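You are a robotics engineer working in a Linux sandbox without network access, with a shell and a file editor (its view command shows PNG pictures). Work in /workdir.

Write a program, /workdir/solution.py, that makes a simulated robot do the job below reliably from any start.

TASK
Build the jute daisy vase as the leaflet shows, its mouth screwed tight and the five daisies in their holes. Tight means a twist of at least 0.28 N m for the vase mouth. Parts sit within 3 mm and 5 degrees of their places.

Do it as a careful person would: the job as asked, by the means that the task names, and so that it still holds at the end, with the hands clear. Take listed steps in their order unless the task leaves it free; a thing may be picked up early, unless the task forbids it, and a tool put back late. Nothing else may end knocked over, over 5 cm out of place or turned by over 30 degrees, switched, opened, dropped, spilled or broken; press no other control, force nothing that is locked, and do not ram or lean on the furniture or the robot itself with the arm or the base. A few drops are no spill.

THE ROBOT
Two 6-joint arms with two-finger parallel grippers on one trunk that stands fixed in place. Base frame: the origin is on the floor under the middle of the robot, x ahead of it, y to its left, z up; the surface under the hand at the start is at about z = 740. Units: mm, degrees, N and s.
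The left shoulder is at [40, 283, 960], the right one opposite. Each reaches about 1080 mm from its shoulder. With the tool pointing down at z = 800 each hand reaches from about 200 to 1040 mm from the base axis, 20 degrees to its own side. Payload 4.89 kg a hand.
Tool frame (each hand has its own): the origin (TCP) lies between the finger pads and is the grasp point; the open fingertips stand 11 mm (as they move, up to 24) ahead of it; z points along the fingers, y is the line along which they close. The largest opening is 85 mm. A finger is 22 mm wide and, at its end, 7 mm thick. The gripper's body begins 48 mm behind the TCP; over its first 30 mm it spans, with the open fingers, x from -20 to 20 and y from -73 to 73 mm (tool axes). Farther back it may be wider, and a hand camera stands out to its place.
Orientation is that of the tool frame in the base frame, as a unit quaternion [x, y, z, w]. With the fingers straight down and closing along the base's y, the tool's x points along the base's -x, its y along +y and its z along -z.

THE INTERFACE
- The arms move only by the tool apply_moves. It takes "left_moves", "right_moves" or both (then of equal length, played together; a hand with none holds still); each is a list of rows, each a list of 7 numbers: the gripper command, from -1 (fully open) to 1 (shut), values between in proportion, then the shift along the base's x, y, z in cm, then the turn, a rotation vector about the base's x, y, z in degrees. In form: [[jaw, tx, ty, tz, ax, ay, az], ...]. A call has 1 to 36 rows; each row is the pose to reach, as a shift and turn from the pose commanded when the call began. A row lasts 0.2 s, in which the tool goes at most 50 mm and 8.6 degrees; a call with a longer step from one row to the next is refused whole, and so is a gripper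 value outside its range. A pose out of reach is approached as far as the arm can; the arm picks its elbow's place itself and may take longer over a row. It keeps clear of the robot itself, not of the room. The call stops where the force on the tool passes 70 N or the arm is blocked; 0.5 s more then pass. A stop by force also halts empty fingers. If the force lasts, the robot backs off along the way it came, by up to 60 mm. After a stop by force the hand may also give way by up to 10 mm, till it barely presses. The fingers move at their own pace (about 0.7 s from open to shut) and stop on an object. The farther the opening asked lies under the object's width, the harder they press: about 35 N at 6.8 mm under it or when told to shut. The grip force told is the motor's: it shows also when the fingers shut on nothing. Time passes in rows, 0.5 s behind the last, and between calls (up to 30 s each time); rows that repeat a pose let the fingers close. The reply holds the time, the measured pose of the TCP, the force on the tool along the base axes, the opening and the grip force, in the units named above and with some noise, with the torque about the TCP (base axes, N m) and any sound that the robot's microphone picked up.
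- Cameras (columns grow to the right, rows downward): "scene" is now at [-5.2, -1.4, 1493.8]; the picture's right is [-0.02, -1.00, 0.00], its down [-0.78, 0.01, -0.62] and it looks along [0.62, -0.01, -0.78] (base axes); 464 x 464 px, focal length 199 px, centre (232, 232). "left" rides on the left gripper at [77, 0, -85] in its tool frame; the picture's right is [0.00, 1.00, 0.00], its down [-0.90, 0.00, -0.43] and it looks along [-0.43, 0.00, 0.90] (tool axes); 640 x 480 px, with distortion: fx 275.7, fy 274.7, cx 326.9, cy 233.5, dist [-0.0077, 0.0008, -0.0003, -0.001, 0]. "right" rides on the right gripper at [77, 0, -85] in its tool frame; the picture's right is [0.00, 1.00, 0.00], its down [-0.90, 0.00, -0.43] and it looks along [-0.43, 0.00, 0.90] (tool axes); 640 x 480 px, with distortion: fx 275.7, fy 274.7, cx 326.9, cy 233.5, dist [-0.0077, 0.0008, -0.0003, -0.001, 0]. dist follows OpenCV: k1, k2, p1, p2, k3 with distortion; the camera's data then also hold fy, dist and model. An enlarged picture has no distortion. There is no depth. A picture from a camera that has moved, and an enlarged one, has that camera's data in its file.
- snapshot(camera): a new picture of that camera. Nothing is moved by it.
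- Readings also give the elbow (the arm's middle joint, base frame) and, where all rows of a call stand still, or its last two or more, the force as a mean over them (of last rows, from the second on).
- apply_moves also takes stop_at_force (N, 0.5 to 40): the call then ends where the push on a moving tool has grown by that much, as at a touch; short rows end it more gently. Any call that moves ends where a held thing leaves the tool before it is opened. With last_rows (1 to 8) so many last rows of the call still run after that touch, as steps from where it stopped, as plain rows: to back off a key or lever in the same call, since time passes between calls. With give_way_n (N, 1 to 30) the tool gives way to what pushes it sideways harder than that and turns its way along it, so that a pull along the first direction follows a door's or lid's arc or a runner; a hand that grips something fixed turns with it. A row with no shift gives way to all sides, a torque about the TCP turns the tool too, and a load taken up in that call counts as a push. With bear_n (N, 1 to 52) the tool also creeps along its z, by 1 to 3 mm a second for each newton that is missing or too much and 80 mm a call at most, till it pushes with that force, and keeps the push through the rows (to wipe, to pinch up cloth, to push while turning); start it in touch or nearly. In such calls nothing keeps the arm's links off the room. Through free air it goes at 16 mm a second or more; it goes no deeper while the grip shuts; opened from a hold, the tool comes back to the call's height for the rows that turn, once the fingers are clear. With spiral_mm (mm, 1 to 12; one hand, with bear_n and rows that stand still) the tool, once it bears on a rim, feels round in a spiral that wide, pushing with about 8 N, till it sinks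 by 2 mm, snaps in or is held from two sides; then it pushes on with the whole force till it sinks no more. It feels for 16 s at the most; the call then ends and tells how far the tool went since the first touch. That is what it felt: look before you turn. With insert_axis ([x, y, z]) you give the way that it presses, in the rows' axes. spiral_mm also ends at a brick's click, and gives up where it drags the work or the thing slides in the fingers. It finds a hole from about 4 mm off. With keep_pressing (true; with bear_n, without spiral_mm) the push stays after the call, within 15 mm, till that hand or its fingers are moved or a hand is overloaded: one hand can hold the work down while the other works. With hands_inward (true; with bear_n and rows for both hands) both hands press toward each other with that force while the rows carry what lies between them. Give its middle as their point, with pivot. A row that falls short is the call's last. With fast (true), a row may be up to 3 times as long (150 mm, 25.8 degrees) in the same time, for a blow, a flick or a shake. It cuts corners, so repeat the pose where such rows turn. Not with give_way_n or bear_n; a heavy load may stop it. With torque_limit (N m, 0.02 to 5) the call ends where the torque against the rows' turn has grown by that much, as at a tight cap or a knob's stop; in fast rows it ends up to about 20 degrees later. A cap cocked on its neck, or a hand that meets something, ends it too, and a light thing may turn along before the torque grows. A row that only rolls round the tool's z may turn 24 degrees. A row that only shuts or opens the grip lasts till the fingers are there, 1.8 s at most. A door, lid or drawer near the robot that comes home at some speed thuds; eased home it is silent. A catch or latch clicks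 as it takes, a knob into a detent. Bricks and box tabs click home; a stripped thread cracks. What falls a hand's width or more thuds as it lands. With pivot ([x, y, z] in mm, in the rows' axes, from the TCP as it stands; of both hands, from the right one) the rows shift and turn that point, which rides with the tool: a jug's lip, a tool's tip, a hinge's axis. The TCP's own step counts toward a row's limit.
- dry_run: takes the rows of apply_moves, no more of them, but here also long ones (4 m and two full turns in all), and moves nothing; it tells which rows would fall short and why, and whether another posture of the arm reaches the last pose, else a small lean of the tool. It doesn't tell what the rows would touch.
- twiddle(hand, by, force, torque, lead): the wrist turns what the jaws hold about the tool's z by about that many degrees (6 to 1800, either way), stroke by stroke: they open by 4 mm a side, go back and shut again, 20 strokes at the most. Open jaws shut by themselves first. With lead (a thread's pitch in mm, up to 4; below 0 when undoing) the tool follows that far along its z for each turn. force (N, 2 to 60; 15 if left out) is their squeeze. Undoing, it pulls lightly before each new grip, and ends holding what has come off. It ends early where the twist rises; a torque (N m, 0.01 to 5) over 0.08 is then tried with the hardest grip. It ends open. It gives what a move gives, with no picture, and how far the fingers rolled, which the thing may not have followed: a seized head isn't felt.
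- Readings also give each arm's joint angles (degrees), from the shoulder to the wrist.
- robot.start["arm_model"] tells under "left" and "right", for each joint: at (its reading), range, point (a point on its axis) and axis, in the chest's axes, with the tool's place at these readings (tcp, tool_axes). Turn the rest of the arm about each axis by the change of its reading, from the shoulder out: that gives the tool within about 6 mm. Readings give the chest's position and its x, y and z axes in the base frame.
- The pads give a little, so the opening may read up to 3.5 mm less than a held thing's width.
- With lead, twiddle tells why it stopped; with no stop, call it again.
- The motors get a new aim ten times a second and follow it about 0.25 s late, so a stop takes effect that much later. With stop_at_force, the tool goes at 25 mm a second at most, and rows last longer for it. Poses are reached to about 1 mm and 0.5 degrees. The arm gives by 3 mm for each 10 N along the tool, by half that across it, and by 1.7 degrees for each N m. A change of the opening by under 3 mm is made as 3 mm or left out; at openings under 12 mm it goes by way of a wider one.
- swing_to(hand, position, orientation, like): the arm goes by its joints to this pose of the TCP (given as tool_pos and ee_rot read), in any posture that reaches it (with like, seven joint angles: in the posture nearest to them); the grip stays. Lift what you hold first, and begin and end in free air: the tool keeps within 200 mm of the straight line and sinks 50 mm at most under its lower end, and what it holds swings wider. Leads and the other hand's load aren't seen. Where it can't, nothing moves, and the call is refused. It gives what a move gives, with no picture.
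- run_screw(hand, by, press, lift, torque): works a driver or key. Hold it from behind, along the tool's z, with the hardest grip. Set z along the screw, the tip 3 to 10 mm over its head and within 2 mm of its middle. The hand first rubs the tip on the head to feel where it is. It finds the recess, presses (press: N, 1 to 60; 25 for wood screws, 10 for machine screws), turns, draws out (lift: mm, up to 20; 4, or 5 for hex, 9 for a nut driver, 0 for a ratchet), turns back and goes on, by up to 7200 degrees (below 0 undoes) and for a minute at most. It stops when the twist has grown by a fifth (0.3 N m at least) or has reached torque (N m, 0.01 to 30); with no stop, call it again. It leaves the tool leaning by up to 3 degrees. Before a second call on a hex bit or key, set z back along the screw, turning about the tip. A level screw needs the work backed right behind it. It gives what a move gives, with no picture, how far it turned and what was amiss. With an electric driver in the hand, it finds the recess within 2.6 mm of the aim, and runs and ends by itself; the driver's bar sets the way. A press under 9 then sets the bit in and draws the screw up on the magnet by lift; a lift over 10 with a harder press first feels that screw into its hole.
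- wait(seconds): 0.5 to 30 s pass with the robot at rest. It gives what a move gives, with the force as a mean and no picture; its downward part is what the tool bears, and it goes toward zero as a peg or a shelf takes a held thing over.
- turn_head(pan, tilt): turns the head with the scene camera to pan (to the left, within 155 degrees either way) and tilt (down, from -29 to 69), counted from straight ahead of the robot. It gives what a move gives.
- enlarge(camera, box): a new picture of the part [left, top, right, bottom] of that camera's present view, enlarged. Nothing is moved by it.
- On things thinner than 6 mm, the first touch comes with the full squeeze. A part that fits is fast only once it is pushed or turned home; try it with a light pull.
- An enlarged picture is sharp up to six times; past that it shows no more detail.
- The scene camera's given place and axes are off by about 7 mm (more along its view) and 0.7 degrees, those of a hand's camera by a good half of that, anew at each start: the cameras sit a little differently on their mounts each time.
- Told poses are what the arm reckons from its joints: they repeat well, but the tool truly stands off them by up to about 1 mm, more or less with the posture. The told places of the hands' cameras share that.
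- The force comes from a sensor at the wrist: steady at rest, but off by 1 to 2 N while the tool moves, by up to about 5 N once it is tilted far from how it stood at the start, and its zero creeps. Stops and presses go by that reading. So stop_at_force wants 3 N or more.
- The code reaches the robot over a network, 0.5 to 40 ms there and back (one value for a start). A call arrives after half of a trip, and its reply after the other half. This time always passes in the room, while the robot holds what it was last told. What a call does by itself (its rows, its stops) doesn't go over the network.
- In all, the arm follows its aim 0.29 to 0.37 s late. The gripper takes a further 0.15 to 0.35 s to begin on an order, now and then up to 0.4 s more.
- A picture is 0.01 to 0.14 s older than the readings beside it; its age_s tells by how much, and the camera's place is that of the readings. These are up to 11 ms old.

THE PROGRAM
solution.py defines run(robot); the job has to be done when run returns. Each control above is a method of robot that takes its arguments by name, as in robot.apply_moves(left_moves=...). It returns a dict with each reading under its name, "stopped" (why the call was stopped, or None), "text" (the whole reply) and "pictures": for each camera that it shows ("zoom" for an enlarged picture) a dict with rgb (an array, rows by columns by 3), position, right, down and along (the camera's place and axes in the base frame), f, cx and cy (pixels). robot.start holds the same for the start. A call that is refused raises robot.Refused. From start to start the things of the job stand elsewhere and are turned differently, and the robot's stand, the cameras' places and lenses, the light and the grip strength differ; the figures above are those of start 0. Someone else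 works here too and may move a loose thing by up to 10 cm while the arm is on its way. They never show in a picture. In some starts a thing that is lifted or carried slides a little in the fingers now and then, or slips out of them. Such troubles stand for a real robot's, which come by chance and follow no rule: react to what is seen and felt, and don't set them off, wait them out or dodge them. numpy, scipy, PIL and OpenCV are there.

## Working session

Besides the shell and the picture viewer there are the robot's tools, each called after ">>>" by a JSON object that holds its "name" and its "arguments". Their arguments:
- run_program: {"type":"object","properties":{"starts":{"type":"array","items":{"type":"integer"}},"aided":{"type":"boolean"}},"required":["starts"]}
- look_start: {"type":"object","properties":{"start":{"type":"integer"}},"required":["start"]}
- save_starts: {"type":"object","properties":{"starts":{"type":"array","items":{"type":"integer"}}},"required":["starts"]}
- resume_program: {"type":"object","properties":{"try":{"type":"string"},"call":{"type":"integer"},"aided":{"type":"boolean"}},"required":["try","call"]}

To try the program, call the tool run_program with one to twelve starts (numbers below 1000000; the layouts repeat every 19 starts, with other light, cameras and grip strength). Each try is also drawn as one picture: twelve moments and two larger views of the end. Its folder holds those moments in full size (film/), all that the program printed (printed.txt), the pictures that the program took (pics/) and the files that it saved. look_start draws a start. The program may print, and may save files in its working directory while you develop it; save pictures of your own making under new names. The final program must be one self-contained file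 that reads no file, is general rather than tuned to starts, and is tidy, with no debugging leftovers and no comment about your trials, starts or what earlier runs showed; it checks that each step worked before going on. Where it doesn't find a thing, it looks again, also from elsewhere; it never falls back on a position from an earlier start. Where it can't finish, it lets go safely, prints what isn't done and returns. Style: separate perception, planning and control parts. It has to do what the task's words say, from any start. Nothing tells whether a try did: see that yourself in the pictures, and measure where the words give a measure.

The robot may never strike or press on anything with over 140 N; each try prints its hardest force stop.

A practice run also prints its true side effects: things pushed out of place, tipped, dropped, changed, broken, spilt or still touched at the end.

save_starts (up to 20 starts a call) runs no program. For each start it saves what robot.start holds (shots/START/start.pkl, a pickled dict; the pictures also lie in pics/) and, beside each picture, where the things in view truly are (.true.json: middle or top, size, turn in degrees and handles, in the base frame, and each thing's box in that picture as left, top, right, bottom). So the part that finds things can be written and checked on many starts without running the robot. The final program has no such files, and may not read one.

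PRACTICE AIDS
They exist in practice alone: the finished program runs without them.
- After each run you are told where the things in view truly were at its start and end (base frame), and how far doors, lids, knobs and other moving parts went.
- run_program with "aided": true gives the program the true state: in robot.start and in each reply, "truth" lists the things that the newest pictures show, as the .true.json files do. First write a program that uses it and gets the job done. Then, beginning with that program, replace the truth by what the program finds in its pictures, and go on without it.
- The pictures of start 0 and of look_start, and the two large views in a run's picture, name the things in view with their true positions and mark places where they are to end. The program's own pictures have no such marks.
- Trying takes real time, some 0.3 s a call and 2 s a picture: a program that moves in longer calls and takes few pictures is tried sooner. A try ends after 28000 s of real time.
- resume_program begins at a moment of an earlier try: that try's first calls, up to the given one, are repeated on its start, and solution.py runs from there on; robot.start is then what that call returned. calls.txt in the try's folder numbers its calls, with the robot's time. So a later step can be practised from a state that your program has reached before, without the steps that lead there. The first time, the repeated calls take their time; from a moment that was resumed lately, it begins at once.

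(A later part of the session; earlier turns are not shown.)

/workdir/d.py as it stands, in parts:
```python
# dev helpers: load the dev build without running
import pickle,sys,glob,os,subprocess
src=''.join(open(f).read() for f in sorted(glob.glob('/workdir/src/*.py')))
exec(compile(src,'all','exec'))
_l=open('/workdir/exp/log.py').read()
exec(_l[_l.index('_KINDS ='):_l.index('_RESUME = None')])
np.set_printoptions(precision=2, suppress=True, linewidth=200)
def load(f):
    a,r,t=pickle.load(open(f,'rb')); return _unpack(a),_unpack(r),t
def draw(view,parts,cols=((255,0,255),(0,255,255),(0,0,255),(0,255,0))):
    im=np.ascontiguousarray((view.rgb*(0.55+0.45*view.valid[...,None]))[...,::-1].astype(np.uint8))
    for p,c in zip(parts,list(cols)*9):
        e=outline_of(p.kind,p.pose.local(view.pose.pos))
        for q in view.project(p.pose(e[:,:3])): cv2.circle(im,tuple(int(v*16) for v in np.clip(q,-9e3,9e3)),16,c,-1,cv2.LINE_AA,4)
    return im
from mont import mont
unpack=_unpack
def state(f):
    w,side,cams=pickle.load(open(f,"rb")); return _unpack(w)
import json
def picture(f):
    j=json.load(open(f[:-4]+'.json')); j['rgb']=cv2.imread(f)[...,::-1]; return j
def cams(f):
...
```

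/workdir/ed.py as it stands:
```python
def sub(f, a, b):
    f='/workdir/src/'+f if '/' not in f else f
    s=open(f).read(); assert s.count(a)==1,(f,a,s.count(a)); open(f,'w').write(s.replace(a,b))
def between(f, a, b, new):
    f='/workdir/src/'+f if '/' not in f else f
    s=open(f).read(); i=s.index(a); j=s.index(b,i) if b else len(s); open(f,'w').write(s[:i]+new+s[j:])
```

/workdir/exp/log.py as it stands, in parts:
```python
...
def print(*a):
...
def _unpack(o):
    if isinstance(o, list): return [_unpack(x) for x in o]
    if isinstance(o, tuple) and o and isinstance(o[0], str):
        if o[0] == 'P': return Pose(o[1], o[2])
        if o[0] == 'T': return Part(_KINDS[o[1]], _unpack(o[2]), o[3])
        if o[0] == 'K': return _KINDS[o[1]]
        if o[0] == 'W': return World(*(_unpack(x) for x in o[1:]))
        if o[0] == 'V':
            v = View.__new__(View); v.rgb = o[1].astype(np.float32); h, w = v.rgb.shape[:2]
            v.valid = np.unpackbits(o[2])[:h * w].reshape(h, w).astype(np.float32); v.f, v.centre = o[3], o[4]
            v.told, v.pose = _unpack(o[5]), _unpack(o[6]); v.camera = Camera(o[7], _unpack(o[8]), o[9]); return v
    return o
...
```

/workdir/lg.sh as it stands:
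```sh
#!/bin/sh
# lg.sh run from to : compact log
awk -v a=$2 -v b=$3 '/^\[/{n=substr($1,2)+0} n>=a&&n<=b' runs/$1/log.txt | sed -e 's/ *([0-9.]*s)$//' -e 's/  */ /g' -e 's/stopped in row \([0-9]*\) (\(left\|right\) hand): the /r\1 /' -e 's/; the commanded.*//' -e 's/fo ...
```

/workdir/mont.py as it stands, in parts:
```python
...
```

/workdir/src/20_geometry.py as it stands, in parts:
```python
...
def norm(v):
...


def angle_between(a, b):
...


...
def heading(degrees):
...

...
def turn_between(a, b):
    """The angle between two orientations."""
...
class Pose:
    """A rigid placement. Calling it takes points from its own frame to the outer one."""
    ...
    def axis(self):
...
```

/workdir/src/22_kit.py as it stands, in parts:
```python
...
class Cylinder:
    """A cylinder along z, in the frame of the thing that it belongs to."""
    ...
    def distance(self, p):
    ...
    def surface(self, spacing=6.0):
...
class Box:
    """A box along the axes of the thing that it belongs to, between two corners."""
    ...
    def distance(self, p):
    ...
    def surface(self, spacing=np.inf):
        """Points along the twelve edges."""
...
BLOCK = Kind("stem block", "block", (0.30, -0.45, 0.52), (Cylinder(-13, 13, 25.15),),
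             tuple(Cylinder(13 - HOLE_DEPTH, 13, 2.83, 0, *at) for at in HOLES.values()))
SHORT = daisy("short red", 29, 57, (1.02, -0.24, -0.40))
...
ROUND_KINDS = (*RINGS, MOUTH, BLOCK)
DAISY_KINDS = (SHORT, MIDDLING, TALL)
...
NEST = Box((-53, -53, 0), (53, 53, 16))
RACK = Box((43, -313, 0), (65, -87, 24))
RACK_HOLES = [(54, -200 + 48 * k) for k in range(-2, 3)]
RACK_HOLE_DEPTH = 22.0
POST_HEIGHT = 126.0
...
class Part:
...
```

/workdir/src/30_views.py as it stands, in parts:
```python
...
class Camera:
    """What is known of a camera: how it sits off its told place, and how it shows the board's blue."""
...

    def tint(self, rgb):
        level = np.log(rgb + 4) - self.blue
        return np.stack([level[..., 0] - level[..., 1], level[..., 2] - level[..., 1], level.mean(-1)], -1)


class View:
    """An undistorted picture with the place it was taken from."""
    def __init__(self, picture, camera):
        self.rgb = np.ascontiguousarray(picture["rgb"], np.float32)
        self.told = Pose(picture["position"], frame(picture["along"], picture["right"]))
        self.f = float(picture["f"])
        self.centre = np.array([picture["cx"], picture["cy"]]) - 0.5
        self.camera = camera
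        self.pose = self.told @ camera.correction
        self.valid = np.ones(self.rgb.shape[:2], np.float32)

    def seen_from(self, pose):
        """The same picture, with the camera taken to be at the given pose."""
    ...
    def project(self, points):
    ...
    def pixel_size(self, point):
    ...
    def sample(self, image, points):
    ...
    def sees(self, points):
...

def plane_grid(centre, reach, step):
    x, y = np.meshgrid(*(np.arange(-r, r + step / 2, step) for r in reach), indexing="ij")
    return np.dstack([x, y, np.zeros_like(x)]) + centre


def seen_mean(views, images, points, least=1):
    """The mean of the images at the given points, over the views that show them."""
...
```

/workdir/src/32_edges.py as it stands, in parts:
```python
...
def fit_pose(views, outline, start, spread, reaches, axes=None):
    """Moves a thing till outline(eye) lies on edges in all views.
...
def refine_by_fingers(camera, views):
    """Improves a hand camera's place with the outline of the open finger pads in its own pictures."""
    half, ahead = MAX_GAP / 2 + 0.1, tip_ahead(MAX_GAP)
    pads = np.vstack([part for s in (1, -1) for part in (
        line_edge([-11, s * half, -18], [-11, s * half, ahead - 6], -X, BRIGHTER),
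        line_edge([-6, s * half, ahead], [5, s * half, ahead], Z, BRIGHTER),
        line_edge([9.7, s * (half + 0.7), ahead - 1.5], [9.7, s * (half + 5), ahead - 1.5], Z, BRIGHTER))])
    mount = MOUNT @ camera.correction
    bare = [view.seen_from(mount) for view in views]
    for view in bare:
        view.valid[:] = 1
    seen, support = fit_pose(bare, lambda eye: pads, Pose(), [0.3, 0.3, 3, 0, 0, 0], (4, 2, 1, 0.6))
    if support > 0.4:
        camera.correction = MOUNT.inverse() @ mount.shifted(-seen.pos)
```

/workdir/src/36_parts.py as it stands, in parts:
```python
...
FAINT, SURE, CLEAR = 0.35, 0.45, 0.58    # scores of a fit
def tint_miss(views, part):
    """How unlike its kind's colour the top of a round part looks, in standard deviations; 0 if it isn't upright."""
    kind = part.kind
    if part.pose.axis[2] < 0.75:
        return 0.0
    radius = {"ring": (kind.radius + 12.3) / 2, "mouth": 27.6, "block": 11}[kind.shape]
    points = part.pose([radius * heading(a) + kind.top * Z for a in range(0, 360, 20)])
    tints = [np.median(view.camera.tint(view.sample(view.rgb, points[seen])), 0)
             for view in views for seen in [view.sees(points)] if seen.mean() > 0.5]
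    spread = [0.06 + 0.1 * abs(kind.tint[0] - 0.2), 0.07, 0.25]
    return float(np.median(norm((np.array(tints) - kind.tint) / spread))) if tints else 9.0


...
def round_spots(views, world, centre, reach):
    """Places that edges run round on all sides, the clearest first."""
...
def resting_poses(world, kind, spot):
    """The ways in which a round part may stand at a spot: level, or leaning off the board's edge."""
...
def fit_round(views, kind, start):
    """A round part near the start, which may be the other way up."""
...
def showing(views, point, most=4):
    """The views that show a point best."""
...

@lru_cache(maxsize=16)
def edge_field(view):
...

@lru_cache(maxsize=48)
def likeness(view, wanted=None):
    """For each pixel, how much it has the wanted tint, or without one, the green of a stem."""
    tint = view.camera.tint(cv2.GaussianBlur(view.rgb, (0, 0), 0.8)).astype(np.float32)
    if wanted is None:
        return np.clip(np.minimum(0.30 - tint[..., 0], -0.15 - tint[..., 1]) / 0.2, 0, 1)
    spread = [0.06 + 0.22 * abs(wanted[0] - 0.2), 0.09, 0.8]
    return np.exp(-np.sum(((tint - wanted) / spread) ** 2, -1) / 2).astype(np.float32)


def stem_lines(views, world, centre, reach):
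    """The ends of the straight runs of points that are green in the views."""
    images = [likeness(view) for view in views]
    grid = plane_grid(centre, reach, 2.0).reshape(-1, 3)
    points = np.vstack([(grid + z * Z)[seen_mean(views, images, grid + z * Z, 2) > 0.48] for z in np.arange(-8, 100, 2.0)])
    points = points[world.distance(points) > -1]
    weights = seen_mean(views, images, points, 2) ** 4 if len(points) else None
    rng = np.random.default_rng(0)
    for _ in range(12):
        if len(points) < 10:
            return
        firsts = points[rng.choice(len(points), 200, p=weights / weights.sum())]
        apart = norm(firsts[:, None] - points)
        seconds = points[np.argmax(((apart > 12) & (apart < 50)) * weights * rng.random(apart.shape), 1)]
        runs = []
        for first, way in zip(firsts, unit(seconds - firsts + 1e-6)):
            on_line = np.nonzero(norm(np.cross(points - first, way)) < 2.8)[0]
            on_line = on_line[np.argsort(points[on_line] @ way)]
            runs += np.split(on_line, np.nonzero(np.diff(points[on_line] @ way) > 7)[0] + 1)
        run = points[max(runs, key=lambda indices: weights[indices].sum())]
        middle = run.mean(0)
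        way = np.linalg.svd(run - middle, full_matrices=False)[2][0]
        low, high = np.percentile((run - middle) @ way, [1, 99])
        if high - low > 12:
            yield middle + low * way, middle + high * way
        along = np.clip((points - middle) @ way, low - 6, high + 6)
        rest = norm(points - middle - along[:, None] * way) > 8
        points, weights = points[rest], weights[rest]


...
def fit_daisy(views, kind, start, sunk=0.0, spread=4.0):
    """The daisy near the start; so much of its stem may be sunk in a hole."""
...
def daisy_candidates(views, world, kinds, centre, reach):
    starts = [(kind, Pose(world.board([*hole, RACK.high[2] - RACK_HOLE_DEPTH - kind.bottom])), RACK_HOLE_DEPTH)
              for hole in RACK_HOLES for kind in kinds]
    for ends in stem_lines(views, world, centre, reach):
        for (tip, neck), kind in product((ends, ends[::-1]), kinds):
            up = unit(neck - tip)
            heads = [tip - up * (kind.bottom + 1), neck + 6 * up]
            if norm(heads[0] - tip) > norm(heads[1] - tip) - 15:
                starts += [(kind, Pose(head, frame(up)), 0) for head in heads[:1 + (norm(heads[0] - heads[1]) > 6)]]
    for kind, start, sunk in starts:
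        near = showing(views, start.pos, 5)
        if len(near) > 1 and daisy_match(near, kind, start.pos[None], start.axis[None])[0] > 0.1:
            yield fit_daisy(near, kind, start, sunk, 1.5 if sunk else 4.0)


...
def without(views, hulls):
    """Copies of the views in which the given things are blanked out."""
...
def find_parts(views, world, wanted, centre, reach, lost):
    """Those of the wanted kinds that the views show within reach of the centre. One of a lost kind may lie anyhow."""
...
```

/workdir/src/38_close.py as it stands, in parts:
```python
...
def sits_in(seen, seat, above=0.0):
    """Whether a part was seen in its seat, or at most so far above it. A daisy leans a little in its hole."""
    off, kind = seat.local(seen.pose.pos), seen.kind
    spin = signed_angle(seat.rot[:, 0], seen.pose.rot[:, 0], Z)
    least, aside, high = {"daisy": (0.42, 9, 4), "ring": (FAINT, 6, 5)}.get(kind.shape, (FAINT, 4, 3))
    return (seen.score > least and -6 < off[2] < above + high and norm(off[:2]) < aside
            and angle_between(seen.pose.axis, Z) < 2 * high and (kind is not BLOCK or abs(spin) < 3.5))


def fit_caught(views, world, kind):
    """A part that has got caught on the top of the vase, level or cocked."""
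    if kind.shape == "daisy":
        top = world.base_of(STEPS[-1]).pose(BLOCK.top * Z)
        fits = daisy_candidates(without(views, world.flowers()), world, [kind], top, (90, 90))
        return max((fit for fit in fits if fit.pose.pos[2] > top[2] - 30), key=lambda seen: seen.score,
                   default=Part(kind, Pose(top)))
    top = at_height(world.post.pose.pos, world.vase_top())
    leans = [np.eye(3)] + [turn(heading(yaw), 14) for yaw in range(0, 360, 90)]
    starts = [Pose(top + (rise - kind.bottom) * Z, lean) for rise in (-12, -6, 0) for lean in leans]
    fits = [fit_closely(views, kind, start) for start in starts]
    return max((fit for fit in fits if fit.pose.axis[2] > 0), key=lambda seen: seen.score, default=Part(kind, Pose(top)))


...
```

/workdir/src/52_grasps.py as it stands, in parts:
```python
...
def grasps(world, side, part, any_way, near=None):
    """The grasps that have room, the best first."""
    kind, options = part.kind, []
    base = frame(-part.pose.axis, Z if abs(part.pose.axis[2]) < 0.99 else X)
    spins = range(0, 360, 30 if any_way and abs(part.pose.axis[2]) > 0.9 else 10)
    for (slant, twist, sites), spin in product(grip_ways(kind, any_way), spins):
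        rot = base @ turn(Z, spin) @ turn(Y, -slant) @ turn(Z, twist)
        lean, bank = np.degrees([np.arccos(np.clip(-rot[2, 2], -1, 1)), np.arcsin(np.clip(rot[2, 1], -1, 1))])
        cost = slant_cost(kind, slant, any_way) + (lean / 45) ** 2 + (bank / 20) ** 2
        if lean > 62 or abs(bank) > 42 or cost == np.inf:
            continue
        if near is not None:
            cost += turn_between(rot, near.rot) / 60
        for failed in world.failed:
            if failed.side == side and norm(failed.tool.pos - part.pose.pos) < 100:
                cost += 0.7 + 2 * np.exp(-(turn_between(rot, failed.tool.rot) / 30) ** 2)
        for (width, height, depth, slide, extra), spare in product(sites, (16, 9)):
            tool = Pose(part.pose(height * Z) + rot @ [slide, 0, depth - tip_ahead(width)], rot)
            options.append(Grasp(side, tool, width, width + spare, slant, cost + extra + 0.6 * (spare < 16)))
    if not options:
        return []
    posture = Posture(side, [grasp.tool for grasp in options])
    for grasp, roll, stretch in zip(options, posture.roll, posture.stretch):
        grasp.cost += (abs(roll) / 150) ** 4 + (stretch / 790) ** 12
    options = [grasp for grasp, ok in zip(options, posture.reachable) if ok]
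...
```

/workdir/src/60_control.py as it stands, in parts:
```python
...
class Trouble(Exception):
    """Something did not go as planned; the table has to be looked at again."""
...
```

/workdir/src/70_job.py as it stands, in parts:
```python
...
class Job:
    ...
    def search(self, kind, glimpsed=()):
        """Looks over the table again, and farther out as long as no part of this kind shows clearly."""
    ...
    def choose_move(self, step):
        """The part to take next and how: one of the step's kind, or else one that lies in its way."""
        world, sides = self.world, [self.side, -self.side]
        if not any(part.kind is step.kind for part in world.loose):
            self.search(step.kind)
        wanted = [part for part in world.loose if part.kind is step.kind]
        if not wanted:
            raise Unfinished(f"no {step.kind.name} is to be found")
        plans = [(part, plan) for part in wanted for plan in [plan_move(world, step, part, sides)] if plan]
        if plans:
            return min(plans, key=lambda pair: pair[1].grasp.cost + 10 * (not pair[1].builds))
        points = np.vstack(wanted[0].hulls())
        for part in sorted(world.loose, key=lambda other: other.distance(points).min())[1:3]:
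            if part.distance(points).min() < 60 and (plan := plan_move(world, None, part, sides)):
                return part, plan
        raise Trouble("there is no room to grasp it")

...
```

```bash
cd /workdir && export OMP_NUM_THREADS=1 && cat > t.py <<'E'
import glob,pickle,re,sys,numpy as np
for run in sorted(glob.glob('/workdir/runs/03[67]_start*')):
    fs=sorted(glob.glob(run+'/d*fit_planted*.pkl'),key=lambda f:int(re.search(r'(\d+)\.pkl',f).group(1)))
    out=[]
    for f in fs:
        a,r,t=pickle.load(open(f,'rb'))
        b=[x for x in t if x['name'].startswith('five')]
        if not b: continue
        ms=sorted([x for x in t if 'middl' in x['name'] and x['centre'][2]>880],key=lambda x:-x['centre'][0])
        if ms:
            ax=r[2][2][:,2]
            out.append(r[1][0]+'(%.1f,%.1f) '%tuple(np.degrees(ax[:2]))+' '.join(('F' if x['centre'][0]>b[0]['centre'][0] else 'N')+str(x['tilt']) for x in ms))
    print(run[-11:],' | '.join(out))
E
python3 t.py
```

```text
036_start19 m(0.0,2.1) F3 | m(1.2,3.0) F4 N4 | t(0.0,3.0) F4 N4
036_start20 m(-1.7,0.4) F1 | m(2.5,-2.1) F2 N4 | t(0.9,2.5) F2 N4
036_start21 m(0.3,1.5) N1 | m(2.0,-2.9) F4 N1 | t(-0.5,-3.3) F4 N4
036_start22 m(0.3,3.0) F3 | m(2.6,3.4) F4 N4 | t(0.5,-3.4) F5 N3
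036_start23 m(0.7,2.4) F2 | m(2.3,1.9) F2 N4 | t(-0.1,3.3) F5 N3
036_start24 m(-0.1,0.4) F0 | m(2.7,-0.1) F0 | m(3.7,2.0) F0 N4 | t(-0.5,3.2) F0 N4 | t(-0.2,-3.6) F1 N4
036_start25 m(-0.1,1.4) F3 | m(-0.3,-2.1) F3 N2 | t(1.3,-3.7) F5 N3
036_start26 m(0.4,2.2) F3 | m(1.5,2.5) F3 N3 | t(-0.4,2.6) F3 N3
036_start31 
036_start33 m(0.5,3.3) F3 | m(0.8,1.1) F3 N1 | t(-0.9,-3.2) F4 N4
036_start34 m(0.5,0.1) F1 | m(3.7,3.6) F0 N5 | t(-0.1,2.5) F3 N4
036_start37 m(0.3,2.8) F3 | m(1.6,0.4) F3 N5 | t(0.1,2.4) F5 N4
037_start27 m(0.9,-3.2) F3 | m(4.8,-1.7) F3 N4 | t(-0.0,-0.3) F3 N3
037_start28 
037_start29 m(3.3,3.0) F5 | m(2.9,2.6) F5 N4 | t(-0.1,2.7) F5 N3
037_start30 m(-0.3,-0.8) F0 | m(2.7,2.6) F0 N4 | t(-0.2,-0.2) F3 N4
037_start32 m(1.9,-2.0) F4 | m(-3.3,0.2) F4 N3 | t(-0.0,-0.6) F4 N3
037_start35 
037_start36 m(-0.7,1.6) F2 | m(3.2,-3.6) F4 N5 | t(-0.8,3.2) F4 N4
037_start40 m(0.1,3.0) F3 | m(2.6,2.1) F3 N4 | t(0.9,2.0) F3 N4
037_start43 m(-0.2,0.8) F3 | m(-1.1,1.2) F3 N1 | t(-0.1,0.1) F3 N2
037_start44 m(0.2,1.3) F2 | m(1.5,2.1) F2 N4 | t(2.7,0.5) F4 N4
037_start50 m(3.1,2.9) F5 | m(3.2,4.2) F5 N4 | t(0.4,-0.4) F5 N4
037_start56 m(3.4,3.0) F5 | m(0.9,3.0) F5 N4 | t(-0.7,2.7) F5 N3
```

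```bash
cd /workdir && export OMP_NUM_THREADS=1 && cat > e.py <<'E'
from ed import *
sub('22_kit.py','RACK = Box((43, -313, 0), (65, -87, 24))','RACK = Box((42, -318, 0), (69, -84, 24))')
sub('22_kit.py','RACK_HOLES = [(54, -200 + 48 * k)','RACK_HOLES = [(55, -201 + 48 * k)')
sub('30_views.py','''        self.valid = np.ones(self.rgb.shape[:2], np.float32)
''','''        self.valid = np.ones(self.rgb.shape[:2], np.float32)
        self.derived = {}
''')
sub('30_views.py','''def plane_grid(''','''def per_picture(make):
    """Keeps an image that is worked out of a view for as long as the picture itself."""
    def kept(view, *args):
        if (make, args) not in view.derived:
            view.derived[make, args] = make(view, *args)
        return view.derived[make, args]

    return kept


def plane_grid(''')
sub('36_parts.py','@lru_cache(maxsize=16)','@per_picture')
sub('36_parts.py','@lru_cache(maxsize=48)','@per_picture')
sub('exp/log.py','v = View.__new__(View);','v = View.__new__(View); v.derived = {};')
sub('32_edges.py','''    seen, support = fit_pose(bare, lambda eye: pads, Pose(), [0.3, 0.3, 3, 0, 0, 0], (4, 2, 1, 0.6))
    if support > 0.4:''','''    fits = [fit_pose(bare, lambda eye: pads, Pose(z * Z), [0.3, 0.3, 3, 0, 0, 0], (4, 2, 1, 0.6))
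            for z in range(-16, 17, 4)]
    seen, support = max(fits, key=lambda fit: fit[1])
    if support > 0.5:''')
sub('36_parts.py','''    images = [likeness(view) for view in views]
    grid = plane_grid(centre, reach, 2.0).reshape(-1, 3)
    points = np.vstack([(grid + z * Z)[seen_mean(views, images, grid + z * Z, 2) > 0.48] for z in np.arange(-8, 100, 2.0)])
    points = points[world.distance(points) > -1]
    weights = seen_mean(views, images, points, 2) ** 4 if len(points) else None
''','''    images = [thin_greens(view, int(np.clip(20 / view.pixel_size(centre), 15, 99))) for view in views]
    grid = plane_grid(centre, reach, 2.0).reshape(-1, 3)
    layers = (grid + z * Z for z in np.arange(-8, 100, 2.0))
    points = np.vstack([layer[seen_mean(views, images, layer, 2) > 0.45] for layer in layers])
    points = points[world.distance(points) > -1]
    if len(points) == 0:
        return
    points = points[np.argsort(-seen_mean(views, images, points, 2))[:5000]]
    weights = seen_mean(views, images, points, 2) ** 4
''')
sub('36_parts.py','''def stem_lines(''','''def thin_greens(view, width):
    """The green of stems, without faintly green areas that are wider than so many pixels."""
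    green = likeness(view)
    around = np.minimum(cv2.morphologyEx(green, cv2.MORPH_OPEN, np.ones((width, width))), 0.7)
    return np.maximum(green - around, 0) / (1 - around)


def stem_lines(''')
between('38_close.py','    least, aside, high =','\n\ndef fit_caught','''    limits = {"daisy": (0.42, 9, 4, 8), "ring": (FAINT - 0.05, 6, 12, 10)}
    least, aside, high, lean = limits.get(kind.shape, (FAINT, 4, 3, 6))
    return (seen.score > least and -6 < off[2] < above + high and norm(off[:2]) < aside
            and angle_between(seen.pose.axis, Z) < lean and (kind is not BLOCK or abs(spin) < 3.5))
''')
sub('52_grasps.py','''        if lean > 62 or abs(bank) > 42 or cost == np.inf:
            continue
        if near is not None:
            cost += turn_between(rot, near.rot) / 60
        for failed in world.failed:
            if failed.side == side and norm(failed.tool.pos - part.pose.pos) < 100:
                cost += 0.7 + 2 * np.exp(-(turn_between(rot, failed.tool.rot) / 30) ** 2)
''','''        if lean > 62 or abs(bank) > 42 or cost == np.inf:
            continue
        alike = sum(np.exp(-(turn_between(rot, grasp.tool.rot) / 30) ** 2) for grasp in failed)
        if alike > 1.3:
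            continue
        cost += 0.7 * len(failed) + 2 * alike + (turn_between(rot, near.rot) / 60 if near else 0)
''')
sub('52_grasps.py','''    spins = range(0, 360, 30 if''','''    failed = [grasp for grasp in world.failed if grasp.side == side and norm(grasp.tool.pos - part.pose.pos) < 100]
    spins = range(0, 360, 30 if''')
sub('70_job.py','''        raise Trouble("there is no room to grasp it")''','''        world.failed.clear()
        raise Trouble("there is no room to grasp it")''')
E
python3 e.py && cat > t_fp.py <<'E'
from d import *
import resource,time
rss=lambda: resource.getrusage(resource.RUSAGE_SELF).ru_maxrss/1024
def near(p,t):
    w={'stem':'five','vase':'vase m'}.get(p.kind.name.split()[0],p.kind.name.split()[0])
    T=[x for x in t if x['name'].startswith(w)]; c=p.pose((p.kind.top+p.kind.bottom)/2*Z)
    return min([norm(np.array(x['centre'])-c) for x in T] or [99])
for f in sys.argv[1:]:
    a,r,t=load(f); t0=time.time(); n=find_parts(*a)
    s=lambda r:' '.join(f"{p.kind.name[0]}{p.score:.2f}"+('' if near(p,t or [])<6 else '!%.0f'%near(p,t or [])) for p in r if p.kind in DAISY_KINDS)
    print(f[5:22],'old',s(r),'| new',s(n),f'{len(r)}/{len(n)} {time.time()-t0:.0f}s rss {rss():.0f}',flush=True)
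E
(python3 t_fp.py runs/037_start*/d02*find_parts* runs/037_start28/d307*find* > a.txt &) ; python3 t_fp.py runs/036_start*/d02*find_parts* ; sleep 20; cat a.txt
```

```text
036_start19/d022_ old s0.81 m0.79 t0.76 s0.71 m0.66 | new s0.81 m0.79 t0.76 s0.71 m0.66 12/12 16s rss 260
036_start20/d022_ old m0.86 t0.76 m0.75 s0.68 s0.62 | new m0.86 t0.77 m0.75 s0.68 s0.61 12/12 13s rss 262
036_start21/d022_ old m0.84 m0.82 t0.76 s0.75 s0.74 | new m0.84 m0.81 t0.76 s0.75 s0.74 12/12 12s rss 262
036_start22/d022_ old m0.86 t0.79 m0.76 s0.74 s0.64 | new m0.86 t0.79 m0.76 s0.74 s0.64 12/12 17s rss 264
036_start23/d022_ old m0.82 m0.81 t0.81 s0.77 s0.75 | new m0.82 m0.81 t0.80 s0.75 s0.42!8 12/12 14s rss 264
036_start24/d022_ old m0.80 m0.77 t0.77 s0.74 s0.72 | new m0.80 t0.77 m0.77 s0.74 s0.72 12/12 14s rss 267
036_start25/d022_ old m0.83 m0.82 t0.79 s0.72 s0.70 | new m0.83 m0.81 t0.79 s0.72 s0.70 12/12 11s rss 267
036_start26/d022_ old m0.85 t0.81 s0.79 m0.74 s0.68 | new m0.85 t0.81 s0.79 m0.74 s0.68 12/12 10s rss 269
036_start31/d022_ old t0.80 m0.79 m0.76 s0.72 s0.69 | new t0.80 m0.79 m0.77 s0.72 s0.70 12/12 11s rss 269
036_start33/d022_ old m0.81 m0.74 s0.74 t0.68 s0.60 | new m0.81 m0.74 s0.74 t0.68 s0.61 12/12 11s rss 269
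036_start34/d022_ old m0.79 s0.74 t0.73 m0.72 s0.63 | new m0.79 s0.73 t0.73 m0.72 s0.63 12/12 15s rss 269
036_start37/d022_ old m0.79 m0.76 s0.73 t0.67 s0.64 | new m0.79 m0.76 s0.73 t0.67 s0.64 12/12 11s rss 269
037_start27/d022_ old t0.73 m0.71 s0.69 m0.68 s0.61 | new t0.74 m0.71 s0.69 m0.67 s0.61 12/12 18s rss 260
037_start28/d022_ old m0.86 t0.81 m0.80 s0.78 s0.73 | new m0.86 t0.81 m0.81 s0.78 s0.72 12/12 13s rss 260
037_start29/d022_ old m0.80 s0.75 m0.74 t0.73 s0.70 | new m0.80 s0.75 m0.74 t0.73 s0.70 12/12 15s rss 260
037_start30/d022_ old m0.87 m0.80 t0.78 s0.73 s0.70 | new m0.87 m0.80 t0.79 s0.73 s0.70 12/12 11s rss 260
037_start32/d022_ old m0.85 m0.78 t0.76 s0.75 s0.70 | new m0.85 m0.78 t0.76 s0.74 s0.70 12/12 15s rss 260
037_start35/d022_ old m0.90!8 t0.82!7 s0.80!7 m0.77!8 s0.75!8 | new m0.89!8 t0.81!7 s0.81!7 m0.77!8 s0.76!8 12/12 10s rss 261
037_start36/d022_ old m0.83 m0.78 s0.74 t0.72 s0.68 | new m0.83 m0.79 s0.74 t0.72 s0.68 12/12 11s rss 262
037_start40/d022_ old m0.78 t0.77 s0.69 s0.68 m0.63 | new m0.78 t0.77 s0.69 s0.68 m0.63 11/11 10s rss 263
037_start43/d022_ old m0.86 m0.84 t0.80 s0.77 s0.73 | new m0.86 m0.84 t0.79 s0.77 s0.73 12/12 15s rss 263
037_start44/d022_ old m0.84 m0.81 t0.80 s0.72 s0.67 | new m0.84 m0.82 t0.80 s0.72 s0.67 12/12 13s rss 263
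037_start50/d022_ old t0.82 m0.81 m0.80 s0.78 s0.74 | new t0.82 m0.81 m0.80 s0.78 s0.74 12/12 11s rss 263
037_start56/d022_ old m0.80 s0.79 m0.77 t0.74 s0.70 | new m0.80 s0.79 m0.77 t0.74 s0.70 12/12 13s rss 263
037_start28/d307_ old m0.86 t0.82 m0.81 s0.78 | new m0.86 t0.82 m0.81 s0.78 4/4 7s rss 263
```

```bash
cd /workdir && export OMP_NUM_THREADS=1 && ./lg.sh 037_start40 22 22 110; ./lg.sh 036_start23 22 22 120 | grep short; cat > t.py <<'E'
from d import *
import d
a,r,t=load(glob.glob('runs/036_start23/d022_find*')[0])
f=d.stem_lines
def g(*x):
    r=list(f(*x))
    for p,q in r: print('line',p,q,norm(p-q))
    return r
d.stem_lines=g
n=find_parts(*a)
for p in n:
    if p.kind is SHORT: print(p.pose.pos,p.pose(p.kind.bottom*Z),p.score)
for p in r:
    if p.kind is SHORT: print('old',p.pose.pos,p.pose(p.kind.bottom*Z),p.score)
E
python3 t.py
```

```text
[22 35] find_parts 
 red ring at [747.33 358.54 757.62] tilt 0.8 score 0.79 err [0.33 0.54 -0.38] tt 0 yaw -23.0
 green ring at [674.04 236.73 757.22] tilt 0.9 score 0.75 err [0.04 0.73 -0.78] tt 0 yaw -16.0
 purple ring at [724.81 165.58 757.4] tilt 1.0 score 0.72 err [-0.19 0.58 -0.6] tt 0 yaw -90.0
 vase mouth at [793.81 -285.41 760.82] tilt 22.3 score 0.71 err [-0.19 -0.41 -0.18] tt 21 yaw -2.0
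 cream ring at [875.41 95.37 757.3] tilt 1.2 score 0.55 err [0.41 0.37 -0.7] tt 0 yaw 83.0
 beige ring at [775.2 245.87 757.72] tilt 1.5 score 0.52 err [0.2 0.87 -0.28] tt 0 yaw -170.0
 middling white daisy at [871.16 -280.75 761.48] tilt 74.0 score 0.78 err [-0.11 -1.36 -1.17] tt 74 yaw 166.0
 tall pink daisy at [946.74 -89.57 759.81] tilt 79.2 score 0.77 err [-0.27 -0.71 -0.99] tt 79 yaw -36.0
 short red daisy at [741.87 -66.43 762.66] tilt 90.1 score 0.69 err [-0.48 0.22 -1.3] tt 90 yaw 26.0
 short red daisy at [872.12 192.64 762.22] tilt 90.3 score 0.68 err [0.45 -0.33 -1.67] tt 90 yaw 151.0
 middling white daisy at [764.73 -88.25 762.32] tilt 81.2 score 0.63 err [0.14 -0.42 -1.04] tt 80 yaw -169.0
[22 35] STEP green ring
[22 35] plan_move green ring side 1 builds True slant 0 lean 1 w 47.0 cost 0.9
 short red daisy at [731.06 -173.96 762.41] tilt 65.7 score 0.77 err [-0.17 -2.05 -1.47] tt 64 yaw 127.0
 short red daisy at [770.78 220.57 742.42] tilt 179.4 score 0.75 err [-0.47 -0.44 -1.59] tt 180 yaw -101.0
line [621.36  26.48 748.44] [622.76 -58.23 769.63] 87.33380925951838
line [732.34  53.91 751.16] [781.73   4.31 750.84] 70.00867776454609
line [ 733.83 -277.82  741.17] [ 673.9  -285.    751.58] 61.24869041409042
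line [ 744.8  -212.56  740.46] [ 724.5  -188.06  769.16] 42.854497621137625
line [770.54 221.41 758.94] [769.51 219.74 797.02] 38.12988254918903
line [625.63 -61.94 760.66] [624.43  -8.16 748.  ] 55.25811955991761
line [618.87  24.51 757.92] [620.15 -51.52 778.39] 78.74363842828004
line [ 672.38 -278.04  759.49] [ 728.36 -271.97  748.91] 57.29316843407225
line [738.46  54.58 742.41] [785.46   5.49 742.22] 67.95845461487657
line [614.24 -45.81 785.7 ] [613.81  16.91 768.38] 65.0697595542927
line [774.45   5.64 759.23] [750.79  32.55 759.57] 35.83162776589817
line [ 680.07 -293.25  742.67] [ 708.97 -287.43  740.54] 29.55431863040968
[770.78 220.57 742.42] [770.22 220.55 794.91] 0.7453739170423459
[ 723.96 -184.97  774.35] [ 745.24 -215.69  737.48] 0.4163632862253371
old [ 731.06 -173.96  762.41] [ 743.69 -220.1   740.78] 0.7672490440648182
old [770.78 220.57 742.42] [770.22 220.54 794.91] 0.7454562534999714
```

```bash
cd /workdir && export OMP_NUM_THREADS=1 && cat > t.py <<'E'
from d import *
import d
a,r,t=load(glob.glob('runs/037_start40/d022_find*')[0])
views,w=a[0],a[1]
views=without(views,[w.post.pose(Cylinder(-POST_HEIGHT + 20, 0, 15).surface())])
spots=round_spots(views,w,a[3],a[4])
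print([x for x in t if x['name'].startswith('five')])
for k,s in enumerate(spots):
    if norm(s[:2]-[675,88])<30:
        near=showing(views,s); print(k,s,len(near))
        for st in resting_poses(w,BLOCK,s):
            p=fit_round(near,BLOCK,st); print(tint_miss(near,Part(BLOCK,st)),p.pose.pos,p.pose.axis,p.score,tint_miss(near,p))
            pts=p.pose([11*heading(a)+13*Z for a in range(0,360,20)])
            print([np.median(v.camera.tint(v.sample(v.rgb,pts)),0) for v in near])
print(len(spots))
ims=[]
for v in views:
    c=v.project(np.array([675,88,762.])).astype(int)
    if 40<c[0]<600 and 40<c[1]<440: ims.append(cv2.resize(draw(v,[])[c[1]-40:c[1]+40,c[0]-40:c[0]+40],None,fx=3,fy=3))
cv2.imwrite('v.png',np.hstack(ims))
E
python3 t.py
```

```text
[{'name': 'five-hole stem block', 'centre': [675.0, 88.0, 762.0], 'size': [50.0, 50.0, 26.0], 'yaw': 49.0, 'tilt': 0, 'foot_top_z': [749.0, 775.0]}]
6 [675.56  89.32 765.  ] 4
5.1699649599590956 [674.97  88.54 760.67] [-0.01  0.    1.  ] 0.8953878654625451 5.167399511422209
[array([-0.01, -0.14,  0.44], dtype=float32), array([ 0.06, -0.23,  0.54], dtype=float32), array([-0.01, -0.21,  0.41], dtype=float32), array([ 0.06, -0.24,  0.56], dtype=float32)]
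15
```

View /workdir/v.png

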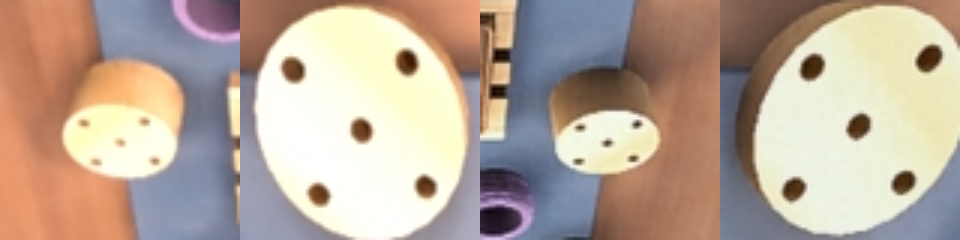

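```bash
cd /workdir && export OMP_NUM_THREADS=1 && cat > t_tint.py <<'E'
from d import *
# colours of round parts' tops in all surveys, at their fitted poses
rows=[]
for f in sorted(glob.glob('runs/03[067]_start*/d02*find_parts*')):
    a,r,t=load(f); views=a[0]
    if f.startswith('runs/037_start40'): r=r+[Part(BLOCK,Pose([675,88.5,761]))]
    for p in r:
        k=p.kind
        if k.shape=='daisy' or p.pose.axis[2]<.75: continue
        radius = {"ring": (k.radius + 12.3) / 2, "mouth": 27.6, "block": 11}[k.shape]
        pts=p.pose([radius * heading(a) + k.top * Z for a in range(0, 360, 20)])
        for v in showing(views,p.pose.pos):
            if v.sees(pts).mean()>.5: rows.append((f[5:16],k.name,v.sample(v.rgb,pts[v.sees(pts)]),v.camera.blue))
pickle.dump(rows,open('tints.pkl','wb'))
E
python3 t_tint.py; cat > t.py <<'E'
from d import *
rows=pickle.load(open('tints.pkl','rb'))
for name in ('stem block','cream ring','beige ring'):
    R=[(np.median(r[2],0),np.median(Camera('',blue=r[3]).tint(r[2]),0),r[0]) for r in rows if r[1]==name]
    R.sort(key=lambda x:x[0].sum())
    print(name)
    for x in R[::12]+R[-6:]: print('  ',x[0].astype(int),x[1],x[2])
E
python3 t.py
```

```text
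stem block
   [125 105  78] [ 0.3  -0.43  0.09] 030_start5/
   [188 163 123] [ 0.3  -0.44  0.45] 037_start28
   [199 173 134] [ 0.32 -0.45  0.35] 036_start24
   [210 178 135] [ 0.29 -0.43  0.62] 036_start31
   [231 178 125] [ 0.25 -0.4   0.53] 036_start33
   [218 190 157] [ 0.23 -0.36  0.53] 036_start20
   [223 201 158] [ 0.25 -0.38  0.34] 030_start13
   [231 205 161] [ 0.28 -0.41  0.41] 036_start19
   [243 213 163] [ 0.28 -0.43  0.48] 036_start25
   [254 244 181] [ 0.18 -0.46  0.47] 037_start27
   [254 244 200] [ 0.2  -0.37  0.57] 036_start19
   [253 242 203] [ 0.2  -0.34  0.57] 036_start19
   [254 253 201] [ 0.14 -0.39  0.51] 037_start27
   [254 249 204] [ 0.17 -0.37  0.58] 036_start19
   [254 254 226] [-0.01 -0.21  0.42] 037_start40
   [254 254 241] [-0.01 -0.14  0.44] 037_start40
cream ring
   [140 120 103] [ 0.26 -0.26  0.18] 036_start21
   [190 176 167] [ 0.2  -0.22  0.45] 037_start35
   [205 185 167] [ 0.18 -0.17  0.58] 036_start37
   [213 195 184] [ 0.23 -0.23  0.63] 037_start43
   [218 197 189] [ 0.2  -0.22  0.55] 036_start19
   [224 209 191] [ 0.15 -0.18  0.6 ] 036_start26
   [223 214 207] [ 0.17 -0.2   0.64] 037_start35
   [223 222 216] [ 0.2  -0.2   0.61] 037_start56
   [248 232 212] [ 0.18 -0.17  0.54] 030_start9/
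   [254 242 227] [ 0.19 -0.21  0.58] 030_start16
   [255 254 234] [-0.01 -0.17  0.43] 037_start40
   [254 250 242] [ 0.11 -0.22  0.76] 036_start19
   [255 254 242] [-0.01 -0.14  0.44] 037_start40
   [254 254 246] [ 0.18 -0.19  0.68] 030_start13
   [254 254 253] [ 0.16 -0.2   0.76] 036_start23
   [254 254 254] [ 0.14 -0.17  0.59] 037_start27
beige ring
   [123  98  74] [ 0.3  -0.34 -0.04] 036_start37
   [152 127 110] [ 0.32 -0.35  0.12] 030_start17
   [167 138 107] [ 0.3  -0.34  0.2 ] 030_start5/
   [166 148 125] [ 0.31 -0.35  0.2 ] 037_start56
   [186 152 117] [ 0.27 -0.34  0.28] 036_start26
   [193 158 124] [ 0.27 -0.33  0.32] 036_start26
   [199 164 128] [ 0.26 -0.33  0.35] 036_start26
   [197 166 139] [ 0.29 -0.34  0.39] 037_start35
   [206 171 146] [ 0.33 -0.36  0.41] 030_start17
   [228 192 154] [ 0.34 -0.36  0.41] 030_start13
   [242 206 169] [ 0.3  -0.34  0.41] 030_start16
   [242 207 171] [ 0.3  -0.34  0.42] 030_start16
   [254 213 167] [ 0.16 -0.33  0.26] 037_start40
   [254 222 174] [ 0.12 -0.33  0.29] 037_start40
   [255 233 182] [ 0.07 -0.33  0.32] 037_start40
   [254 241 189] [ 0.04 -0.33  0.34] 037_start40
```

```bash
cd /workdir && export OMP_NUM_THREADS=1 && cat > e.py <<'E'
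from ed import *
sub('30_views.py','''    def tint(self, rgb):
        level = np.log(rgb + 4) - self.blue
''','''    def tint(self, rgb, like=None):
        """Colours against the board's. A channel that is burnt out is taken to be as bright as suits the given tint."""
        level = np.log(rgb + 4) - self.blue
        if like is not None:
            balance = np.array([like[0], 0, like[1]])
            level = np.where(rgb > 248, (level - balance).max(-1, keepdims=True) + balance, level)
''')
sub('36_parts.py','view.camera.tint(view.sample(view.rgb, points[seen]))','view.camera.tint(view.sample(view.rgb, points[seen]), kind.tint)')
sub('36_parts.py','view.camera.tint(cv2.GaussianBlur(view.rgb, (0, 0), 0.8))','view.camera.tint(cv2.GaussianBlur(view.rgb, (0, 0), 0.8), wanted)')
E
python3 e.py; cat > t.py <<'E'
from d import *
rows=pickle.load(open('tints.pkl','rb'))
for k in ROUND_KINDS:
    spread = [0.06 + 0.1 * abs(k.tint[0] - 0.2), 0.07, 0.25]
    for like in (None,k.tint):
        by={}
        for r in rows:
            if r[1]==k.name: by.setdefault(r[0],[]).append(norm((np.median(Camera('',blue=r[3]).tint(r[2],like),0)-k.tint)/spread))
        m=np.sort([np.median(v) for v in by.values()]); print(k.name,len(m),m[[len(m)//2,-4,-3,-2,-1]])
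E
python3 t.py; grep -h "refit" runs/03[067]_start*/log.txt | sed -e 's/.*refit \([a-z]* [a-z]*\).*score \([-0-9.]*\).*/\1:\2/' -e 's/ /_/' | sort | awk -F: '{n[$1]++; if (n[$1]<=6) a[$1]=a[$1]" "$2} END {for (k in a) print k, n[k], a[k]}'
```

```text
green ring 30 [0.8  1.16 1.26 1.48 2.09]
green ring 30 [0.8  1.16 1.26 1.48 2.09]
cream ring 30 [0.9  1.44 1.5  1.81 3.91]
cream ring 30 [0.76 1.29 1.36 1.44 1.81]
red ring 30 [0.76 1.06 1.1  1.32 2.15]
red ring 30 [0.76 1.06 1.1  1.32 2.15]
beige ring 30 [0.87 1.34 1.49 1.93 3.38]
beige ring 30 [0.87 1.3  1.34 1.41 1.93]
purple ring 30 [0.97 1.56 1.58 1.6  1.66]
purple ring 30 [0.97 1.56 1.58 1.6  1.66]
vase mouth 30 [0.7  1.24 1.38 1.57 1.86]
vase mouth 30 [0.7  1.24 1.38 1.57 1.86]
stem block 30 [0.79 1.98 2.   2.22 5.67]
stem block 30 [0.75 1.39 1.48 1.49 2.22]
purple_ring 30  0.08 0.74 0.79 0.79 0.80 0.80
vase_mouth 29  0.74 0.80 0.82 0.84 0.85 0.85
red_ring 38  0.01 0.02 0.12 0.13 0.77 0.78
cream_ring 32  0.38 0.64 0.71 0.76 0.78 0.80
stem_block 30  0.83 0.92 0.93 0.94 0.94 0.95
middling_white 66  0.00 0.53 0.67 0.68 0.68 0.72
tall_pink 33  0.00 0.60 0.68 0.68 0.68 0.69
beige_ring 30  0.04 0.75 0.75 0.78 0.79 0.79
short_red 92  0.68 0.68 0.68 0.69 0.69 0.70
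green_ring 32  0.79 0.81 0.82 0.82 0.83 0.83
```

```bash
cd /workdir && export OMP_NUM_THREADS=1 && cat > e.py <<'E'
from ed import *
sub('36_parts.py','''            yield fit_daisy(near, kind, start, sunk, 1.5 if sunk else 4.0)
''','''            seen = fit_daisy(near, kind, start, sunk, 1.5 if sunk else 4.0)
            yield seen
            if FAINT < seen.score < CLEAR and not sunk:
                yield fit_daisy(near, kind, seen.pose, spread=6.5)
''')
E
python3 e.py; python3 t_fp.py runs/036_start23/d022_find* runs/037_start40/d022_find*
```

```text
036_start23/d022_ old m0.82 m0.81 t0.81 s0.77 s0.75 | new m0.82 m0.81 t0.80 s0.75 s0.47 12/12 15s rss 260
037_start40/d022_ old m0.78 t0.77 s0.69 s0.68 m0.63 | new m0.79 t0.78 s0.69 s0.69 m0.68 11/12 12s rss 265
```

>>> {"name": "save_starts", "arguments": {"starts": [100,101,102,103,104,105,106,107,108,109,110,111,112,113,114,115,116,117,118,119]}}

```text
shots/100: start.pkl, pics/000_scene.true.json, pics/000_right.true.json, pics/000_left.true.json
shots/101: start.pkl, pics/000_scene.true.json, pics/000_right.true.json, pics/000_left.true.json
shots/102: start.pkl, pics/000_scene.true.json, pics/000_right.true.json, pics/000_left.true.json
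shots/103: start.pkl, pics/000_scene.true.json, pics/000_right.true.json, pics/000_left.true.json
shots/104: start.pkl, pics/000_scene.true.json, pics/000_right.true.json, pics/000_left.true.json
shots/105: start.pkl, pics/000_scene.true.json, pics/000_right.true.json, pics/000_left.true.json
shots/106: start.pkl, pics/000_scene.true.json, pics/000_right.true.json, pics/000_left.true.json
shots/107: start.pkl, pics/000_scene.true.json, pics/000_right.true.json, pics/000_left.true.json
shots/108: start.pkl, pics/000_scene.true.json, pics/000_right.true.json, pics/000_left.true.json
shots/109: start.pkl, pics/000_scene.true.json, pics/000_right.true.json, pics/000_left.true.json
shots/110: start.pkl, pics/000_scene.true.json, pics/000_right.true.json, pics/000_left.true.json
shots/111: start.pkl, pics/000_scene.true.json, pics/000_right.true.json, pics/000_left.true.json
shots/112: start.pkl, pics/000_scene.true.json, pics/000_right.true.json, pics/000_left.true.json
shots/113: start.pkl, pics/000_scene.true.json, pics/000_right.true.json, pics/000_left.true.json
shots/114: start.pkl, pics/000_scene.true.json, pics/000_right.true.json, pics/000_left.true.json
shots/115: start.pkl, pics/000_scene.true.json, pics/000_right.true.json, pics/000_left.true.json
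shots/116: start.pkl, pics/000_scene.true.json, pics/000_right.true.json, pics/000_left.true.json
shots/117: start.pkl, pics/000_scene.true.json, pics/000_right.true.json, pics/000_left.true.json
shots/118: start.pkl, pics/000_scene.true.json, pics/000_right.true.json, pics/000_left.true.json
shots/119: start.pkl, pics/000_scene.true.json, pics/000_right.true.json, pics/000_left.true.json
```

>>> {"name": "save_starts", "arguments": {"starts": [120,121,122,123,124,125,126,127,128,129,130,131,132,133,134,135,136,137,138,139]}}

```text
shots/120: start.pkl, pics/000_scene.true.json, pics/000_right.true.json, pics/000_left.true.json
shots/121: start.pkl, pics/000_scene.true.json, pics/000_right.true.json, pics/000_left.true.json
shots/122: start.pkl, pics/000_scene.true.json, pics/000_right.true.json, pics/000_left.true.json
shots/123: start.pkl, pics/000_scene.true.json, pics/000_right.true.json, pics/000_left.true.json
shots/124: start.pkl, pics/000_scene.true.json, pics/000_right.true.json, pics/000_left.true.json
shots/125: start.pkl, pics/000_scene.true.json, pics/000_right.true.json, pics/000_left.true.json
shots/126: start.pkl, pics/000_scene.true.json, pics/000_right.true.json, pics/000_left.true.json
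shots/127: start.pkl, pics/000_scene.true.json, pics/000_right.true.json, pics/000_left.true.json
shots/128: start.pkl, pics/000_scene.true.json, pics/000_right.true.json, pics/000_left.true.json
shots/129: start.pkl, pics/000_scene.true.json, pics/000_right.true.json, pics/000_left.true.json
shots/130: start.pkl, pics/000_scene.true.json, pics/000_right.true.json, pics/000_left.true.json
shots/131: start.pkl, pics/000_scene.true.json, pics/000_right.true.json, pics/000_left.true.json
shots/132: start.pkl, pics/000_scene.true.json, pics/000_right.true.json, pics/000_left.true.json
shots/133: start.pkl, pics/000_scene.true.json, pics/000_right.true.json, pics/000_left.true.json
shots/134: start.pkl, pics/000_scene.true.json, pics/000_right.true.json, pics/000_left.true.json
shots/135: start.pkl, pics/000_scene.true.json, pics/000_right.true.json, pics/000_left.true.json
shots/136: start.pkl, pics/000_scene.true.json, pics/000_right.true.json, pics/000_left.true.json
shots/137: start.pkl, pics/000_scene.true.json, pics/000_right.true.json, pics/000_left.true.json
shots/138: start.pkl, pics/000_scene.true.json, pics/000_right.true.json, pics/000_left.true.json
shots/139: start.pkl, pics/000_scene.true.json, pics/000_right.true.json, pics/000_left.true.json
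```

>>> {"name": "save_starts", "arguments": {"starts": [140,141,142,143,144,145,146,147,148,149,150,151,152,153,154,155,156,157,158,159]}}

```text
shots/140: start.pkl, pics/000_scene.true.json, pics/000_right.true.json, pics/000_left.true.json
shots/141: start.pkl, pics/000_scene.true.json, pics/000_right.true.json, pics/000_left.true.json
shots/142: start.pkl, pics/000_scene.true.json, pics/000_right.true.json, pics/000_left.true.json
shots/143: start.pkl, pics/000_scene.true.json, pics/000_right.true.json, pics/000_left.true.json
shots/144: start.pkl, pics/000_scene.true.json, pics/000_right.true.json, pics/000_left.true.json
shots/145: start.pkl, pics/000_scene.true.json, pics/000_right.true.json, pics/000_left.true.json
shots/146: start.pkl, pics/000_scene.true.json, pics/000_right.true.json, pics/000_left.true.json
shots/147: start.pkl, pics/000_scene.true.json, pics/000_right.true.json, pics/000_left.true.json
shots/148: start.pkl, pics/000_scene.true.json, pics/000_right.true.json, pics/000_left.true.json
shots/149: start.pkl, pics/000_scene.true.json, pics/000_right.true.json, pics/000_left.true.json
shots/150: start.pkl, pics/000_scene.true.json, pics/000_right.true.json, pics/000_left.true.json
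shots/151: start.pkl, pics/000_scene.true.json, pics/000_right.true.json, pics/000_left.true.json
shots/152: start.pkl, pics/000_scene.true.json, pics/000_right.true.json, pics/000_left.true.json
shots/153: start.pkl, pics/000_scene.true.json, pics/000_right.true.json, pics/000_left.true.json
shots/154: start.pkl, pics/000_scene.true.json, pics/000_right.true.json, pics/000_left.true.json
shots/155: start.pkl, pics/000_scene.true.json, pics/000_right.true.json, pics/000_left.true.json
shots/156: start.pkl, pics/000_scene.true.json, pics/000_right.true.json, pics/000_left.true.json
shots/157: start.pkl, pics/000_scene.true.json, pics/000_right.true.json, pics/000_left.true.json
shots/158: start.pkl, pics/000_scene.true.json, pics/000_right.true.json, pics/000_left.true.json
shots/159: start.pkl, pics/000_scene.true.json, pics/000_right.true.json, pics/000_left.true.json
```

>>> {"name": "save_starts", "arguments": {"starts": [160,161,162,163,164,165,166,167,168,169,170,171,172,173,174,175,176,177,178,179]}}

```text
shots/160: start.pkl, pics/000_scene.true.json, pics/000_right.true.json, pics/000_left.true.json
shots/161: start.pkl, pics/000_scene.true.json, pics/000_right.true.json, pics/000_left.true.json
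shots/162: start.pkl, pics/000_scene.true.json, pics/000_right.true.json, pics/000_left.true.json
shots/163: start.pkl, pics/000_scene.true.json, pics/000_right.true.json, pics/000_left.true.json
shots/164: start.pkl, pics/000_scene.true.json, pics/000_right.true.json, pics/000_left.true.json
shots/165: start.pkl, pics/000_scene.true.json, pics/000_right.true.json, pics/000_left.true.json
shots/166: start.pkl, pics/000_scene.true.json, pics/000_right.true.json, pics/000_left.true.json
shots/167: start.pkl, pics/000_scene.true.json, pics/000_right.true.json, pics/000_left.true.json
shots/168: start.pkl, pics/000_scene.true.json, pics/000_right.true.json, pics/000_left.true.json
shots/169: start.pkl, pics/000_scene.true.json, pics/000_right.true.json, pics/000_left.true.json
shots/170: start.pkl, pics/000_scene.true.json, pics/000_right.true.json, pics/000_left.true.json
shots/171: start.pkl, pics/000_scene.true.json, pics/000_right.true.json, pics/000_left.true.json
shots/172: start.pkl, pics/000_scene.true.json, pics/000_right.true.json, pics/000_left.true.json
shots/173: start.pkl, pics/000_scene.true.json, pics/000_right.true.json, pics/000_left.true.json
shots/174: start.pkl, pics/000_scene.true.json, pics/000_right.true.json, pics/000_left.true.json
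shots/175: start.pkl, pics/000_scene.true.json, pics/000_right.true.json, pics/000_left.true.json
shots/176: start.pkl, pics/000_scene.true.json, pics/000_right.true.json, pics/000_left.true.json
shots/177: start.pkl, pics/000_scene.true.json, pics/000_right.true.json, pics/000_left.true.json
shots/178: start.pkl, pics/000_scene.true.json, pics/000_right.true.json, pics/000_left.true.json
shots/179: start.pkl, pics/000_scene.true.json, pics/000_right.true.json, pics/000_left.true.json
```

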